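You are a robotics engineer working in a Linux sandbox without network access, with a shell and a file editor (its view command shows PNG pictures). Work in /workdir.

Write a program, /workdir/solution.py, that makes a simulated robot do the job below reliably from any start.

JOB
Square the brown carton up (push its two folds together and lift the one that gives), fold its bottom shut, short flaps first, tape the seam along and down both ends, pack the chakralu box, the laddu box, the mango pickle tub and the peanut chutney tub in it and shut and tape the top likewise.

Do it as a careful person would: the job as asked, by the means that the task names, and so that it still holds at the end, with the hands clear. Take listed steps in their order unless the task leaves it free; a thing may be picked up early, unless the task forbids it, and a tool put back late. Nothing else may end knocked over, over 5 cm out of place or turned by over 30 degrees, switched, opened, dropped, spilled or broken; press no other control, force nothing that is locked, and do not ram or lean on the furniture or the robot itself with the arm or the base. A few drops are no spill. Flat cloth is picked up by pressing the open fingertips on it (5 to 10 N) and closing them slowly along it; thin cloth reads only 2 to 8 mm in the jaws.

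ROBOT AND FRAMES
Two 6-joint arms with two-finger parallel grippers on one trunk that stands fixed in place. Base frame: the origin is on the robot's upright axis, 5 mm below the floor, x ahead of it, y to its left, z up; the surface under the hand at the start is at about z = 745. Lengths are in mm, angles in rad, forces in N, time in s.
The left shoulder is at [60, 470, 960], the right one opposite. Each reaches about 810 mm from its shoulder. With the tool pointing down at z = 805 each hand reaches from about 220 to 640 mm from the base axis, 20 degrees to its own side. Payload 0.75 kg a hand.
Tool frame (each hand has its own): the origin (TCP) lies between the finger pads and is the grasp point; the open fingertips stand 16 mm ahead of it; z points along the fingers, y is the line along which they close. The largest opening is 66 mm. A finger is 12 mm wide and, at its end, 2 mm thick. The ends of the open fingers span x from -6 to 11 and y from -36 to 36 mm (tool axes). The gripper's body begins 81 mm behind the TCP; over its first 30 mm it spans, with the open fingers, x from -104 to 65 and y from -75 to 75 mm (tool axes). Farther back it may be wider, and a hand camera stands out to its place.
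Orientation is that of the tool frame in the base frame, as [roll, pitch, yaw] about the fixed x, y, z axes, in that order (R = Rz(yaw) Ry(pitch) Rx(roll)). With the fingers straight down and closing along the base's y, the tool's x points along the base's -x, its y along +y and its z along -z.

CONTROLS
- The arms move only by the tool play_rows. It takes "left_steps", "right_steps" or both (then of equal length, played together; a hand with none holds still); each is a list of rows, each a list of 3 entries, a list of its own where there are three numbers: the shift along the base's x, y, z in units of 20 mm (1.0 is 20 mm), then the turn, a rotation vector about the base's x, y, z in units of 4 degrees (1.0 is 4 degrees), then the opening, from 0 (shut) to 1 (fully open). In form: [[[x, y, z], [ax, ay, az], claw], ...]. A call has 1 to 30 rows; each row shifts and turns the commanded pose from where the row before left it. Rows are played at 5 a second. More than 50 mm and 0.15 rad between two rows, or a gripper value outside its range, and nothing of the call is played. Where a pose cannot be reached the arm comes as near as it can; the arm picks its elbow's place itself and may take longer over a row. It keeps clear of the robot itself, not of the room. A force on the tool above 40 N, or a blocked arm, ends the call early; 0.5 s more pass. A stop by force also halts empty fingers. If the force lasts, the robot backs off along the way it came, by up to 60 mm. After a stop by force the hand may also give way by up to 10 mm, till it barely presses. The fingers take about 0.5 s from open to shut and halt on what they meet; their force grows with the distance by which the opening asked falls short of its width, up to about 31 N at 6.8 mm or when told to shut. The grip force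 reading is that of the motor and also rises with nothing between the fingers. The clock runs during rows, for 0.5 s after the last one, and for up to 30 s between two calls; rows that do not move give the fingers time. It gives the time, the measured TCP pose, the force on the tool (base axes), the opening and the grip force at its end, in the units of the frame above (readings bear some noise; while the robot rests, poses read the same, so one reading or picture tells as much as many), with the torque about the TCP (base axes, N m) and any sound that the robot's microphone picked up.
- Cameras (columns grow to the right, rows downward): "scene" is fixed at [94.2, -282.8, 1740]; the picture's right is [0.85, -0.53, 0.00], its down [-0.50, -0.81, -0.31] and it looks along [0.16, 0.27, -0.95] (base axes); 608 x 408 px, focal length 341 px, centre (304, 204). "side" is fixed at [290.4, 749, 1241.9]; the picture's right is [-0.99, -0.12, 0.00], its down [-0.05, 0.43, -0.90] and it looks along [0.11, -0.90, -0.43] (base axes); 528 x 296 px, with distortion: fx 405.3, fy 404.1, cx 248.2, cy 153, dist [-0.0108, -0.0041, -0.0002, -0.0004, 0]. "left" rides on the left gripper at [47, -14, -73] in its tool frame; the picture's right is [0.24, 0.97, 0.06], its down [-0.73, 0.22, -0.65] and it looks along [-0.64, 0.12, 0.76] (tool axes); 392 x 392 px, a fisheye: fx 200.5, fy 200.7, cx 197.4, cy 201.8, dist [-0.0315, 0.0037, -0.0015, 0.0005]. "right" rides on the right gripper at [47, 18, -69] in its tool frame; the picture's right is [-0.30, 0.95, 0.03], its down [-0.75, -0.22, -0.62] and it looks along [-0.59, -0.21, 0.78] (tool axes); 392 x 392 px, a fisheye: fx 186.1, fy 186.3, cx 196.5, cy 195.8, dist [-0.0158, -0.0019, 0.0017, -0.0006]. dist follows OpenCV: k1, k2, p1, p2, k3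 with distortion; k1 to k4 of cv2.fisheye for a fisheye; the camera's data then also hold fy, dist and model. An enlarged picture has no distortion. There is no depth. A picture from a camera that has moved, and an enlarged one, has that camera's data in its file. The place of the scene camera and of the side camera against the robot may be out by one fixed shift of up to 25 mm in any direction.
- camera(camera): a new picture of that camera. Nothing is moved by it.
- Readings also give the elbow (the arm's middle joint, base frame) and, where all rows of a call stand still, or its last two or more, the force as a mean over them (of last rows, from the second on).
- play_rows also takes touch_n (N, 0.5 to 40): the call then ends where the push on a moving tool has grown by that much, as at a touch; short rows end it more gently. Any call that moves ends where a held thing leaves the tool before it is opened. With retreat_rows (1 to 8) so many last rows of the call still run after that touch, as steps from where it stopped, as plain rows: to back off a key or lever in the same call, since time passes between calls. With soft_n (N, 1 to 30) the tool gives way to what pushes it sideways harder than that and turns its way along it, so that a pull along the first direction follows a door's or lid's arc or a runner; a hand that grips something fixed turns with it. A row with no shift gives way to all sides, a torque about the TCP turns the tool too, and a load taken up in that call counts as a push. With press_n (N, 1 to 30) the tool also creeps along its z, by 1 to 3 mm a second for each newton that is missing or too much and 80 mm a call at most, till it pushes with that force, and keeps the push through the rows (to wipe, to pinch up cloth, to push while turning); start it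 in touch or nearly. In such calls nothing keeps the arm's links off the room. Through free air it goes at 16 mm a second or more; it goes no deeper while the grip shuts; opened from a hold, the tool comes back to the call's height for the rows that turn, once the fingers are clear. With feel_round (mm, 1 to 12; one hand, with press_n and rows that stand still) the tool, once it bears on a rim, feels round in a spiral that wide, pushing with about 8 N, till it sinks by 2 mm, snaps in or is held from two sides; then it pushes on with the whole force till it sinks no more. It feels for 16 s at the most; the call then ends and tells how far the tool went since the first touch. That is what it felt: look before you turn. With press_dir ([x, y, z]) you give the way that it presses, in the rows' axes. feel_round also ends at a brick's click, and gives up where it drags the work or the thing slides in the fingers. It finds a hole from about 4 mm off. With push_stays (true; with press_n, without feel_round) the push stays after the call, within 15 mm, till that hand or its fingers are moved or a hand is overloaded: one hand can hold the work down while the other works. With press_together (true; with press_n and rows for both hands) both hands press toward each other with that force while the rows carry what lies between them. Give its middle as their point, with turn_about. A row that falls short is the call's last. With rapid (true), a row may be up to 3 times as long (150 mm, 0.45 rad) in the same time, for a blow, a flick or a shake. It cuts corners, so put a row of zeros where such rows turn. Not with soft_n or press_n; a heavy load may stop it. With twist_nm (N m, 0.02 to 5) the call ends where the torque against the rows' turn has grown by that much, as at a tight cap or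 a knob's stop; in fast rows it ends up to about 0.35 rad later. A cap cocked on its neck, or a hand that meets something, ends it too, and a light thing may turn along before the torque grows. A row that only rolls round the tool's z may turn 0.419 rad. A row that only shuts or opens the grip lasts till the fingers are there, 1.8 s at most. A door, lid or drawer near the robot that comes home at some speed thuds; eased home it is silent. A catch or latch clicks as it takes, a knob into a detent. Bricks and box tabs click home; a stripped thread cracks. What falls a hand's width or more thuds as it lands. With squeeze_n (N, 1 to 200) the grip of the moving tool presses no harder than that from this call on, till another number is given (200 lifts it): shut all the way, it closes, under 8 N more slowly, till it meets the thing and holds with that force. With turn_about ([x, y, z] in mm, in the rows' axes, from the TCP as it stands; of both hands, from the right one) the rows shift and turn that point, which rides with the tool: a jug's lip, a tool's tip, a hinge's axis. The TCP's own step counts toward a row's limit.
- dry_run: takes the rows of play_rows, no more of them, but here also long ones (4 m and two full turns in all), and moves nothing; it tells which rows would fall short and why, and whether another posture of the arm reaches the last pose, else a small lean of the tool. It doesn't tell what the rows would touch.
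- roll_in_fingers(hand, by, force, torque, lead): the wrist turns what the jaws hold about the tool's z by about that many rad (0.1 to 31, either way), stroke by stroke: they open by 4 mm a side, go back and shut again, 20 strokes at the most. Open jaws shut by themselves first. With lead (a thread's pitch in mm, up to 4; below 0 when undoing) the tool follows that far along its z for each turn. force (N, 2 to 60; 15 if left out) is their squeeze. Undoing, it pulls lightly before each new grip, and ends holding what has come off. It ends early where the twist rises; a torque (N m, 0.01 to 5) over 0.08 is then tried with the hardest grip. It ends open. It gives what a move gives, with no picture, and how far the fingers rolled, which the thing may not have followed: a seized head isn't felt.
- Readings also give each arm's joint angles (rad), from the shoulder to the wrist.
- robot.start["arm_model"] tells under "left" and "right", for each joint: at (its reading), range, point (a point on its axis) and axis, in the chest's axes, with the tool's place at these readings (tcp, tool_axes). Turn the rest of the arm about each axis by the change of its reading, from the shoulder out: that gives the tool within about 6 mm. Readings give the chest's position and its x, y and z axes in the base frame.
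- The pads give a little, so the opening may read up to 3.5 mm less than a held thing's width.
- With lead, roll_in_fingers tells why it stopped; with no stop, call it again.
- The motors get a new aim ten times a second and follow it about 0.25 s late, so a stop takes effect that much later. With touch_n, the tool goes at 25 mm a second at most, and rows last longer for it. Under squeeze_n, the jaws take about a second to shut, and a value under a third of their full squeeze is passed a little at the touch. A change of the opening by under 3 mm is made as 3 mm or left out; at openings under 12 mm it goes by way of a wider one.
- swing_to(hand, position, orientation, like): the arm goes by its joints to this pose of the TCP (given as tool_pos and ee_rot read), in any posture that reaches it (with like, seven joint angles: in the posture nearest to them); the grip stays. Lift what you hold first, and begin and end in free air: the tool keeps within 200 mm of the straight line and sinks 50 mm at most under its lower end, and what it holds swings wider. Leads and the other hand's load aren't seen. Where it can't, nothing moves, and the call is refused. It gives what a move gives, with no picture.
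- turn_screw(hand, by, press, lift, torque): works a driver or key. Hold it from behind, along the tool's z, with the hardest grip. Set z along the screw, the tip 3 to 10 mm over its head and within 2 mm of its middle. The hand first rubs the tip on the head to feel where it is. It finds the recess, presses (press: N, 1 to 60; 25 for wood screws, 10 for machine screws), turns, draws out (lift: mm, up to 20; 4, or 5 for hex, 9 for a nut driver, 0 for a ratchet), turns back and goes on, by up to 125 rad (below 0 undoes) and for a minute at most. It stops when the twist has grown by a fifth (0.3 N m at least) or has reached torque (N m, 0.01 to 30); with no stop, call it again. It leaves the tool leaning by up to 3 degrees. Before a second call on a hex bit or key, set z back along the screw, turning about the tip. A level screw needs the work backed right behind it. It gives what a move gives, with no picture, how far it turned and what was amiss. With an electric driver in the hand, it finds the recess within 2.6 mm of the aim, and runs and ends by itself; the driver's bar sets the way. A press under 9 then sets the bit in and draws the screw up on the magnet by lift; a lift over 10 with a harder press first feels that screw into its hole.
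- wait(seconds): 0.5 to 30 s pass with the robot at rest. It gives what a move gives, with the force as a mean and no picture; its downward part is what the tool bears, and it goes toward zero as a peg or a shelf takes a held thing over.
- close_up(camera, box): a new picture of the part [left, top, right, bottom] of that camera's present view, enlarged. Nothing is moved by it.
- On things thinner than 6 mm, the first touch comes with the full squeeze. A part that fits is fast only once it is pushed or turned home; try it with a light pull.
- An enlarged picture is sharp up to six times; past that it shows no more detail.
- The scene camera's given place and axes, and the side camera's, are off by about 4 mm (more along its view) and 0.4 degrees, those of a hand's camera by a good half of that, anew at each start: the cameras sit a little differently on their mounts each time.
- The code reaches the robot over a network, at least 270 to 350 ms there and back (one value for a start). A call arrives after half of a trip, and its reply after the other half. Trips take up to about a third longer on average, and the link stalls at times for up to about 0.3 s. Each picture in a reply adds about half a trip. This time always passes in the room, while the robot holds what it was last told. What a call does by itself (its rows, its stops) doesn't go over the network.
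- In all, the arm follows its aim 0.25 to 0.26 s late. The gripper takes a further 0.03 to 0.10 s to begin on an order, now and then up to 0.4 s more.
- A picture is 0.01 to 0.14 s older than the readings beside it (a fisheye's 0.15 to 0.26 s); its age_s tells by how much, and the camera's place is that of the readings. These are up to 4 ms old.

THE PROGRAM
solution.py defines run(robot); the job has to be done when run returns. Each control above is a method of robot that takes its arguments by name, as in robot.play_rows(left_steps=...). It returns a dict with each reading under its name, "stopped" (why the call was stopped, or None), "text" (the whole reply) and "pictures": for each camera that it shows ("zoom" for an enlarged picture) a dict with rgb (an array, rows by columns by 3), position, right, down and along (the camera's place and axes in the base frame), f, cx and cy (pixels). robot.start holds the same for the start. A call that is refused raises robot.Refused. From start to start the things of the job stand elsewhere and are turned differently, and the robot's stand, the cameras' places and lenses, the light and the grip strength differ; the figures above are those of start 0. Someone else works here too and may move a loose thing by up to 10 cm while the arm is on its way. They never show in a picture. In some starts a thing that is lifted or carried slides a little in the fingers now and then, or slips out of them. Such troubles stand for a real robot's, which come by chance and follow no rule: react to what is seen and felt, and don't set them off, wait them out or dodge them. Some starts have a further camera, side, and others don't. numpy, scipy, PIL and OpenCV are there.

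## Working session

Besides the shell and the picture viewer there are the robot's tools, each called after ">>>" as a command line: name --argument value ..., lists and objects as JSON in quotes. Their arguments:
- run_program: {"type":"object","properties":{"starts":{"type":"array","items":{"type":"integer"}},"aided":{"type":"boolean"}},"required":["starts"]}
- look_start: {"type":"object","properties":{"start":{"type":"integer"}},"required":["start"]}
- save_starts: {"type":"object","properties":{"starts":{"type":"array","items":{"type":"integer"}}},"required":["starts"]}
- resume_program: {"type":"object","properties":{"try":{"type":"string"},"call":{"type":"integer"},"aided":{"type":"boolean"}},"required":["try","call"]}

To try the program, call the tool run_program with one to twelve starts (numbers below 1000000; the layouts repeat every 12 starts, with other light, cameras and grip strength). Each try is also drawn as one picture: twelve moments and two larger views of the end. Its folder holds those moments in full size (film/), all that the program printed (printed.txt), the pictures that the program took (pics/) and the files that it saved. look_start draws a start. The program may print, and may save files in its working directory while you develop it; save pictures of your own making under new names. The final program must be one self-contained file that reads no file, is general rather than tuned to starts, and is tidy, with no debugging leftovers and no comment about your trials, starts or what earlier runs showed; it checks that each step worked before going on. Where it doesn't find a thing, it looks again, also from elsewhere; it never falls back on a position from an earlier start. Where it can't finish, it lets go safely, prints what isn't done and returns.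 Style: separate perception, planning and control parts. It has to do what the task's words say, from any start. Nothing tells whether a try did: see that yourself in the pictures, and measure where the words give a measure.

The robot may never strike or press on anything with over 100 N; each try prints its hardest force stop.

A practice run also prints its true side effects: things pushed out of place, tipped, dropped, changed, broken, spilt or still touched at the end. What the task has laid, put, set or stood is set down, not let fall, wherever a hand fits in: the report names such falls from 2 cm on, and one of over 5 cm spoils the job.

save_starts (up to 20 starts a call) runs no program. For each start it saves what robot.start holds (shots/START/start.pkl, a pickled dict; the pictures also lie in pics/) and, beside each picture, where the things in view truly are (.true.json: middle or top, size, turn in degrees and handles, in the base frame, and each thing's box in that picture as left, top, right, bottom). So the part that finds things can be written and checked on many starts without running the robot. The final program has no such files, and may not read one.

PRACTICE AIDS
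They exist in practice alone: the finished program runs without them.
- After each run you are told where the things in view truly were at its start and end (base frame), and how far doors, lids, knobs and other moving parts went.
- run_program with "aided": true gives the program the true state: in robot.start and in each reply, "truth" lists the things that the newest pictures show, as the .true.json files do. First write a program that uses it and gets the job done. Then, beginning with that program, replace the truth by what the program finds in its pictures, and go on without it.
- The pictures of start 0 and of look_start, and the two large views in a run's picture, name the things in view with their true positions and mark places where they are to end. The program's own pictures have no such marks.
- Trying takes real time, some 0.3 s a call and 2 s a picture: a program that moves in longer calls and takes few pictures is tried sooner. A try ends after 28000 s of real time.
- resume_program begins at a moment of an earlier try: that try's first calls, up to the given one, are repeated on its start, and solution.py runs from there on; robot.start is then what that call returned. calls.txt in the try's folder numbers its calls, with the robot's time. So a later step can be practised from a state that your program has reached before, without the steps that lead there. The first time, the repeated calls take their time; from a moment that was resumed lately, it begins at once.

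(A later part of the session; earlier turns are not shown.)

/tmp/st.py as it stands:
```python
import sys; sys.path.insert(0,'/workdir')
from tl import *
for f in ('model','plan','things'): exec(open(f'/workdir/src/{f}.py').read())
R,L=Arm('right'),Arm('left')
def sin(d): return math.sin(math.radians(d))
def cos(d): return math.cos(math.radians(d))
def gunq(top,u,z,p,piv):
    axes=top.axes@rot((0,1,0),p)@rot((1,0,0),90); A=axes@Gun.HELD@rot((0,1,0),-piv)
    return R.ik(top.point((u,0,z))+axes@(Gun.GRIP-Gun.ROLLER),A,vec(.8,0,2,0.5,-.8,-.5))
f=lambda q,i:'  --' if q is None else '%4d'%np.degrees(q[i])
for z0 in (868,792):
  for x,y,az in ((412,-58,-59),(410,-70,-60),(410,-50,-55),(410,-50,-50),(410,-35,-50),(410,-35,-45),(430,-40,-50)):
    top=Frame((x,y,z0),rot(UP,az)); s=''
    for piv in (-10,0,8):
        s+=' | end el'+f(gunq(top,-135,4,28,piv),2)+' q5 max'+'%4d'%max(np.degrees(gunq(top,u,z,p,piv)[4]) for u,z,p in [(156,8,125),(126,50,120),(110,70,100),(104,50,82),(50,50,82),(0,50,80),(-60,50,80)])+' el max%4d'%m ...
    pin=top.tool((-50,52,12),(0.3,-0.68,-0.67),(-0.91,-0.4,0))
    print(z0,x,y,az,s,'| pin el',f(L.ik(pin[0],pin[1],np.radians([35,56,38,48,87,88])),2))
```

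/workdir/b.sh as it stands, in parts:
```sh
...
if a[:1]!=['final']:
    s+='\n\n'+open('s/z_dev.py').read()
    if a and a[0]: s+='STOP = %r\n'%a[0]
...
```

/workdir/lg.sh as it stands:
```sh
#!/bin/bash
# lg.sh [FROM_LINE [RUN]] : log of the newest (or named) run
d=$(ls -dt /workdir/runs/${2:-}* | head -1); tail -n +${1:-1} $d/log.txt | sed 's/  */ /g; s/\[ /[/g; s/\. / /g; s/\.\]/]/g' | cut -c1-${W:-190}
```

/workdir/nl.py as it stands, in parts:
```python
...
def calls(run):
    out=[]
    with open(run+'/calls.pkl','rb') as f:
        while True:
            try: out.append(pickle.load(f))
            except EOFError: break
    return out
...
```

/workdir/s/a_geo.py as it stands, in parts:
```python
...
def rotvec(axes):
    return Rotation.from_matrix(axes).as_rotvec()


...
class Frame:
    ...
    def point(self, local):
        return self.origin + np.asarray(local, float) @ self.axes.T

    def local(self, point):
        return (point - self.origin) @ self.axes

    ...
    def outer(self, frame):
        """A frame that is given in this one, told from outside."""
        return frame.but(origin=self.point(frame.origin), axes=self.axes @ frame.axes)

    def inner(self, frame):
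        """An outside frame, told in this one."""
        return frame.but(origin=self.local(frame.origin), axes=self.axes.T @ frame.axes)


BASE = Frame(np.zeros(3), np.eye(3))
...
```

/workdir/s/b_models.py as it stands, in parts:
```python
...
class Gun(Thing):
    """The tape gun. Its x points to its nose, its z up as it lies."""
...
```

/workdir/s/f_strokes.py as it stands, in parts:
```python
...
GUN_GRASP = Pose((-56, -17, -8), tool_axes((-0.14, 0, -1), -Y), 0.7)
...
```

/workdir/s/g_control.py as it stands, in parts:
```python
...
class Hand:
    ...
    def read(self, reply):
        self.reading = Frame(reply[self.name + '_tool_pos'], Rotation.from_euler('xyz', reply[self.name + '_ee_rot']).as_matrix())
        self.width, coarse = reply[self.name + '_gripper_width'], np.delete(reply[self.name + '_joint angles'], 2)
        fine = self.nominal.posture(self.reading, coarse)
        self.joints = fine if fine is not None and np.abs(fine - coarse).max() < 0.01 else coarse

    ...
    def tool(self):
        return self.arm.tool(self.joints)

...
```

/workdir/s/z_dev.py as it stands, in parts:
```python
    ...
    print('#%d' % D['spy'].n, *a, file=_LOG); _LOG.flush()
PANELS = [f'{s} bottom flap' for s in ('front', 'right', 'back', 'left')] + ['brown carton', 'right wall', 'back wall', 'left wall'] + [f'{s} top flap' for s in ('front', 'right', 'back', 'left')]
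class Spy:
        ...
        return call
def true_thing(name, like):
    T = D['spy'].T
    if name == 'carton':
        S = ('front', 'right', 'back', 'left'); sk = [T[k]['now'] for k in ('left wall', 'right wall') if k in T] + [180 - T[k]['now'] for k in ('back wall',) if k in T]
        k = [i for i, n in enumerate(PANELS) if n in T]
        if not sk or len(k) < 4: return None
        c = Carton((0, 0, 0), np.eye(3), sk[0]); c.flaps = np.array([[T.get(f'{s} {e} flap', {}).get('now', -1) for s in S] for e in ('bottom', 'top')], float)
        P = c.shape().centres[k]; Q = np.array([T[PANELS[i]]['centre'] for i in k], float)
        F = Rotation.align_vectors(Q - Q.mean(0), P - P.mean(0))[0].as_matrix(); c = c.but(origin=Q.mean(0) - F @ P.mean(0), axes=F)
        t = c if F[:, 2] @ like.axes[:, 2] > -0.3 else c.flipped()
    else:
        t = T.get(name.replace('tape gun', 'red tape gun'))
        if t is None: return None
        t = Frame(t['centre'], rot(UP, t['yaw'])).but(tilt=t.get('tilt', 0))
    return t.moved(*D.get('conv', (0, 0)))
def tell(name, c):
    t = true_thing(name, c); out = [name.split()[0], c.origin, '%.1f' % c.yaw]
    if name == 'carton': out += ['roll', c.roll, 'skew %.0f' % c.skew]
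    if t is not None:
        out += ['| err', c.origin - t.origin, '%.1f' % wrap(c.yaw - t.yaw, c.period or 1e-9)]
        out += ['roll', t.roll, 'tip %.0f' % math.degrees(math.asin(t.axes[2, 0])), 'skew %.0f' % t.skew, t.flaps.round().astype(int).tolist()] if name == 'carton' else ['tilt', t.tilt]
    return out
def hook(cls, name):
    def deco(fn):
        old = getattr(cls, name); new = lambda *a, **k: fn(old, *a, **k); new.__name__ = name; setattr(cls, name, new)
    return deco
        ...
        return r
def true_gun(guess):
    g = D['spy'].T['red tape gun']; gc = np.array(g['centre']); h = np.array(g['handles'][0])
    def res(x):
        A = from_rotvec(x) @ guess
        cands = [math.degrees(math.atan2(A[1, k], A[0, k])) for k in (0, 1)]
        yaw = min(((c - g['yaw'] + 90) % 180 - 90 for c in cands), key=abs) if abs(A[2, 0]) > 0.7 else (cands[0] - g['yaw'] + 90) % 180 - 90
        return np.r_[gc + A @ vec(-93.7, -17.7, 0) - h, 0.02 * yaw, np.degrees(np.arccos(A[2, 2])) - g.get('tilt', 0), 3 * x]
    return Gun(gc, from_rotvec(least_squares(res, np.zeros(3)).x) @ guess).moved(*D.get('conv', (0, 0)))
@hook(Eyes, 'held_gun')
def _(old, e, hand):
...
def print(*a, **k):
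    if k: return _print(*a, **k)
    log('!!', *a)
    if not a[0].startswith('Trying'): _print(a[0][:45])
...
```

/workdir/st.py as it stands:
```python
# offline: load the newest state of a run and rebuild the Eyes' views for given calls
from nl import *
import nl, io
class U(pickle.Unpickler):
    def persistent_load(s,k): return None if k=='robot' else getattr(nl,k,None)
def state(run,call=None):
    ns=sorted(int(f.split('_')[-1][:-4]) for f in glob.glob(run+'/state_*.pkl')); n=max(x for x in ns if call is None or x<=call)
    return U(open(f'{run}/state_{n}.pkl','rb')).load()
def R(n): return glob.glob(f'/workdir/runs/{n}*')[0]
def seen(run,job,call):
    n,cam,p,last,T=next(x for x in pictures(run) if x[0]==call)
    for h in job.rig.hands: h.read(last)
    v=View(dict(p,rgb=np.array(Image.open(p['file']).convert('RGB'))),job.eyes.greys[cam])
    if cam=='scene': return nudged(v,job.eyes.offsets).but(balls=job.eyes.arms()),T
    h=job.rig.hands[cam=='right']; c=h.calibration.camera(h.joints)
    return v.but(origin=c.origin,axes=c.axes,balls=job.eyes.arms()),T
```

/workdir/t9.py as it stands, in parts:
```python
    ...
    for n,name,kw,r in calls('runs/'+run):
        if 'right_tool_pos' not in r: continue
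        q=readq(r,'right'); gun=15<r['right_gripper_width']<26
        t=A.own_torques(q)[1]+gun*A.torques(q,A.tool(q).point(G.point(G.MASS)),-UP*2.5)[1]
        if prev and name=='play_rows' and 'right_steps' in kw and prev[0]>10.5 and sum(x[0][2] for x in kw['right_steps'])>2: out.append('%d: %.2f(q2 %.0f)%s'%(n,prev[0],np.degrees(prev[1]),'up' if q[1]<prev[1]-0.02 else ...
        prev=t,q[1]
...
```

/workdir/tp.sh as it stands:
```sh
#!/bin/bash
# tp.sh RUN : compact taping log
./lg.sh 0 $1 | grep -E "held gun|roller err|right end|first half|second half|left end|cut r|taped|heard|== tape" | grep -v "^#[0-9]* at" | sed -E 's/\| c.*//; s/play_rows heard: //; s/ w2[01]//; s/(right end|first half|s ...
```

```bash
cd /workdir && cat > tt.py <<'P'
# tt.py RUN A B : per call, roller in the true carton's frame: by the readings (nominal grip) and truly
from st import *
import nl
src=open('s/z_dev.py').read(); D={}
exec(src[src.index('def true_thing'):src.index('def tell')]); exec(src[src.index('def true_gun'):src.index("@hook(Eyes, 'held_gun')")])
run=R(sys.argv[1]); a,b=int(sys.argv[2]),int(sys.argv[3]); job=state(run,a)[0]; h=job.right; C=calls(run); off=C[0][0] if C[0][0] else C[1][0]-1
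class S: pass
D['spy']=S(); held=GUN_GRASP.inner(Gun(BASE.origin,BASE.axes)); first=None; c=job.carton
for n,name,kw,r in C:
    if not a<=n<=b or 'right_tool_pos' not in r: continue
    h.read(r); S.T={t['name'].replace('brown carton ',''):t for t in r['truth']}; c=true_thing('carton',job.carton) or c
    g=h.tool.outer(held); t=true_gun(g.axes)
    if first is None: held=h.tool.inner(t); g=t; first=1
    print(n,len(kw.get('right_steps',[])),c.local(g.point(Gun.ROLLER)),c.local(t.point(Gun.ROLLER)),'axle',(t.axes[:,2]@c.axes*57.3)[[0,2]].round(),'pitch %.0f'%math.degrees(math.atan2(-t.axes[2,0],t.axes[:,0]@c.axes[:,0])),'inhand',np.degrees(rotvec(t.axes@g.axes.T)@h.tool.axes).round(),'c',c.origin[:2].round(),round(c.yaw),r.get('heard') or '')
P
python3 tt.py 088_start39 345 363; python3 tt.py 088_start42 347 366 | tail -7
```

```text
346 0 [154.4   9.9   5.6] [154.4   9.9   5.6] axle [-2. -2.] pitch 143 inhand [0. 0. 0.] c [ 419. -111.] -57 
349 26 [123.2  -1.3  51.3] [125.6  -5.9  32. ] axle [ 2. -2.] pitch 161 inhand [-2.  1. -5.] c [ 418. -110.] -57 rip, rip
350 23 [130.4   1.8  69.3] [137.3  -3.7  52.9] axle [ 2. -1.] pitch 144 inhand [-2.  1. -5.] c [ 419. -111.] -57 rip
351 23 [116.1   2.2  75.2] [126.5  -2.6  64.5] axle [ 2. -1.] pitch 123 inhand [-3.  1. -4.] c [ 419. -111.] -57 
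352 23 [110.9   2.2  77.3] [113.9   6.9  75.2] axle [ 2. -3.] pitch 103 inhand [-3. -2. -1.] c [ 419. -111.] -57 
353 23 [102.8   0.1  66.5] [103.1   8.3  65.9] axle [ 0. -2.] pitch 83 inhand [-0. -2. -1.] c [ 419. -111.] -57 
354 23 [46.2  1.8 63.8] [45.8 -0.1 64. ] axle [0. 0.] pitch 82 inhand [-1.  0. -1.] c [ 419. -111.] -57 rip, rip, rip, rip
355 0 [45.7  2.2 63.9] [45.8 -0.1 63.9] axle [0. 0.] pitch 82 inhand [-1.  0. -1.] c [ 419. -111.] -57 
356 0 [45.4  2.1 63.6] [43.8 -0.  64.2] axle [1. 0.] pitch 82 inhand [-2. -0.  0.] c [ 419. -111.] -57 
357 23 [-33.4   1.4  63.8] [-33.6  -0.7  64.1] axle [2. 0.] pitch 80 inhand [-2. -0. -0.] c [ 419. -110.] -57 rip, rip, rip
358 23 [-124.    -6.2   48.6] [-126.1   -9.8   49.1] axle [2. 2.] pitch 82 inhand [-2. -0.  0.] c [ 419. -110.] -57 rip, rip, rip
359 22 [-134.2   -0.6   48.4] [-137.9   -6.5   48.6] axle [1. 1.] pitch 62 inhand [-2.  0.  0.] c [ 419. -110.] -57 
360 22 [-126.3   -0.4   39.2] [-130.3   -5.    38.7] axle [1. 1.] pitch 38 inhand [-2. -0.  0.] c [ 419. -110.] -57 
361 22 [-105.4   -0.8   14.8] [-128.7  -22.8   -5.5] axle [-10.  -0.] pitch 34 inhand [5. 7. 6.] c [ 419. -110.] -57 
362 17 [-140.9    0.2   55.4] [-169.4  -23.5   45.5] axle [-6.  3.] pitch 59 inhand [4. 7. 7.] c [ 419. -110.] -57 
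363 16 [-143.5    1.8  143.2] [-164.3   -3.5  139.6] axle [-1.  0.] pitch 76 inhand [1. 1. 5.] c [ 419. -110.] -57 snap
360 23 [-36.5   3.9  63.2] [-36.7   1.   64.2] axle [ 0. -0.] pitch 80 inhand [-1.  0. -1.] c [ 423. -109.] -57 rip, rip, rip
361 23 [-121.7   -2.6   51.8] [-124.3   -5.9   52.9] axle [1. 2.] pitch 81 inhand [-2.  0. -0.] c [ 424. -109.] -57 rip, rip
362 22 [-135.9    4.2   52. ] [-139.     0.8   52.7] axle [-0. -0.] pitch 62 inhand [-1. -0. -0.] c [ 424. -109.] -57 
363 22 [-129.9    5.1   41.4] [-133.9    1.9   41.2] axle [ 0. -0.] pitch 38 inhand [-1. -0. -0.] c [ 424. -109.] -57 
364 22 [-110.6    2.1   15.2] [-128.4  -17.5    2.1] axle [-9. -0.] pitch 31 inhand [4. 6. 4.] c [ 423. -109.] -57 rip
365 17 [-146.1    6.    54.6] [-165.6  -13.6   48. ] axle [-7.  2.] pitch 56 inhand [4. 6. 4.] c [ 423. -109.] -57 
366 16 [-147.9    5.4  142.9] [-165.7  -11.3  142.7] axle [-6.  3.] pitch 75 inhand [4. 5. 3.] c [ 423. -109.] -57 snap
```

```bash
cd /workdir && for s in 36 38 46 43 45 47; do echo $s; ./tp.sh 088_start$s | grep -v "^#[0-9]* == tape" | sed -E 's/^(#[0-9]+) +\[[^]]*\] ;roller err \[[^]]*\]/\1/; s/#[0-9]+ cut F[0-9]+ (w2.)? ?\[[^]]*\]//; s/F[0-9]+ //g; s/first half/1st/; s/second half/2nd/; s/taped //g; s/ t [0-9.]+ wall.*//' | head -5; done
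```

```text
36
#323;rr;right end w22 [124 -2.8 44.1] ;rrr;1st w22 [46.2 0 62.1] ;rrr;rrr;2nd w22 [-129.1 -8.7 49.9] ;rr;left end w22 [-130.5 -20.1 -5.5] ;snap; ;True;True;True;#637 == tape the top
#664;r;rr;right end w22 [124.9 -11.4 39.6] ;rrr;1st w22 [45.9 0.4 62.5] ;rrr;rrr;2nd w22 [-125.9 -9.8 50.8] ;rrsnap, r;left end w22 [-130.3 -18.8 -7.5] ;snap; ;True;True;True;#712 !! The carton is packed and taped.;
38
#358;rrr;right end w22 [124.4 0.4 40.3] ;r;rrr;1st [46 2.8 63.7] ;rrr;rrr;2nd [-128.3 -9.4 44.9] ;r;left end w22 [-127.2 -12.1 -6 ] ;snap; ;True;True;True;#683 == tape the top
#707;rrr;right end w22 [126.8 -6.4 37.2] ;rrr;1st w22 [44.9 4.7 64.1] ;rrr;rrr;2nd w22 [-126.9 -6.3 50.7] ;r;left end w22 [-126.2 -11.5 -5.8] ;snap; ;True;True;True;#770 !! The carton is packed and taped.;
46
#342;rr;right end [126.5 10.8 52.4] ;rrr;1st [53.3 9 64.4] ;rrr;rrr;2nd [-118.6 3.2 57.4] ;rr;left end [-124.1 2.2 3 ] ;snap; ;True;True;True;#650 == tape the top
#711;rr;right end w22 [129.2 3.9 43.9] ;rrr;1st w22 [51.7 5.2 63.9] ;rrr;rr;2nd w22 [-121.4 -2.6 54.2] ;r;left end w22 [-123.7 -6.3 -6.5] ;snap; ;True;False;
#805;rsnap, rsnap, rr;right end w22 [128.4 6.1 46.1] ;rrr;1st w22 [52.1 6.2 63.7] ;rrr;rrr;2nd w22 [-119.4 -0.1 55.8] ;r;left end w22 [-123.9 -13.1 -4.9] ;snap; ;True;False;
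#896;rsnap, rsnap, rr;right end w22 [128.3 6.1 41.3] ;rrr;1st w22 [52.1 6.1 63.7] ;rrr;rrr;2nd w22 [-117.1 -0.7 56.6] ;rsnap, r;left end w22 [-122.6 -2.7 -6 ] ;snap; ;True;True;True;#963 !! The carton is packed and taped.;
43
#324;rr;right end w23 [124.7 -4.6 23 ] ;snap, r;1st w22 [45.2 13.7 62.2] ;#330 !! Trying to tape the bottom: no tape was heard to come off the roll.;snap;
#369;rr;right end w23 [125.5 -8.4 24.3] ;rrr;1st w22 [45.6 7.4 61.9] ;rrr;rrr;2nd w22 [-128.4 -11.9 47.5] ;left end w24 [-129.5 -7.5 -13.6] ;snap; ;True;False;
#433;rrr;right end w22 [124.8 4.1 33.4] ;rrrr;1st [45.2 0.5 62 ] ;rrr;rr;2nd [-128.4 -11.5 48.5] ;left end w22 [-128.9 -12.5 -8.3] ;snap; ;True;False;
#501  [4 -0 -4.1 0.1 -3.9 0.1] ;
45
#342;rr;right end [125.2 -16.5 27.6] ;rrrr;1st [48.3 -6.9 62.1] ;rrr;rrr;2nd [-123.6 -15.8 53.2] ;r;left end w22 [-128.2 -22.9 -7.7] ;snap; ;True;False;
47
#336;
#394;
#456;rr;right end w23 [123.5 -4.6 28.7] ;snap, r;1st w22 [46.9 6.3 63.3] ;#462 !! Trying to tape the bottom: no tape was heard to come off the roll.;snap;
#503;rr;right end w23 [124.5 -10.4 29.1] ;1st w22 [40.6 12.3 64.1] ;#509 !! Trying to tape the bottom: no tape was heard to come off the roll.;snap;
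#554;rr;right end w23 [125.2 -23.7 26.2] ;1st w22 [43.2 15.2 63.9] ;#560 !! Trying to tape the bottom: no tape was heard to come off the roll.;snap;
```

```bash
cd /workdir && wc -l s/*.py && cat b.sh lg.sh tp.sh
```

```text
  170 s/a_geo.py
  258 s/b_models.py
  195 s/c_vision.py
  111 s/d_eyes.py
  174 s/e_room.py
  195 s/f_strokes.py
  188 s/g_control.py
  495 s/h_job.py
  141 s/z_dev.py
 1927 total
#!/bin/bash
# b.sh final | b.sh [STOP [RUN CALL]] : builds solution.py (dev build: logs, stop before the step named STOP or at the first 'fail', resume state)
cd /workdir; python3 - "$@" <<'P'
import sys,glob,base64
a=sys.argv[1:]; s='\n\n'.join(open(f).read() for f in sorted(glob.glob('s/[a-h]_*.py')))
if a[:1]!=['final']:
    s+='\n\n'+open('s/z_dev.py').read()
    if a and a[0]: s+='STOP = %r\n'%a[0]
    if len(a)>1: s+='STATE = %r\n'%base64.b64encode(open(glob.glob(f'runs/{a[1]}*/state_{a[2]}.pkl')[0],'rb').read()).decode()
compile(s,'solution.py','exec'); open('solution.py','w').write(s); print(len(s.split('\n')),'lines')
P
#!/bin/bash
# lg.sh [FROM_LINE [RUN]] : log of the newest (or named) run
d=$(ls -dt /workdir/runs/${2:-}* | head -1); tail -n +${1:-1} $d/log.txt | sed 's/  */ /g; s/\[ /[/g; s/\. / /g; s/\.\]/]/g' | cut -c1-${W:-190}
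#!/bin/bash
# tp.sh RUN : compact taping log
./lg.sh 0 $1 | grep -E "held gun|roller err|right end|first half|second half|left end|cut r|taped|heard|== tape" | grep -v "^#[0-9]* at" | sed -E 's/\| c.*//; s/play_rows heard: //; s/ w2[01]//; s/(right end|first half|second half|left end|cut) r \[[^]]*\]/\1/; s/roller \[/[/; s/\[\[.*//; s/^#[0-9]* (rip|snap|roller|taped|[a-z]* (end|half))/\1/; s/rip,? ?/r/g' | tr '\n' ';' | sed 's/#\([0-9]*\) held gun/\n#\1 /g'; echo
```

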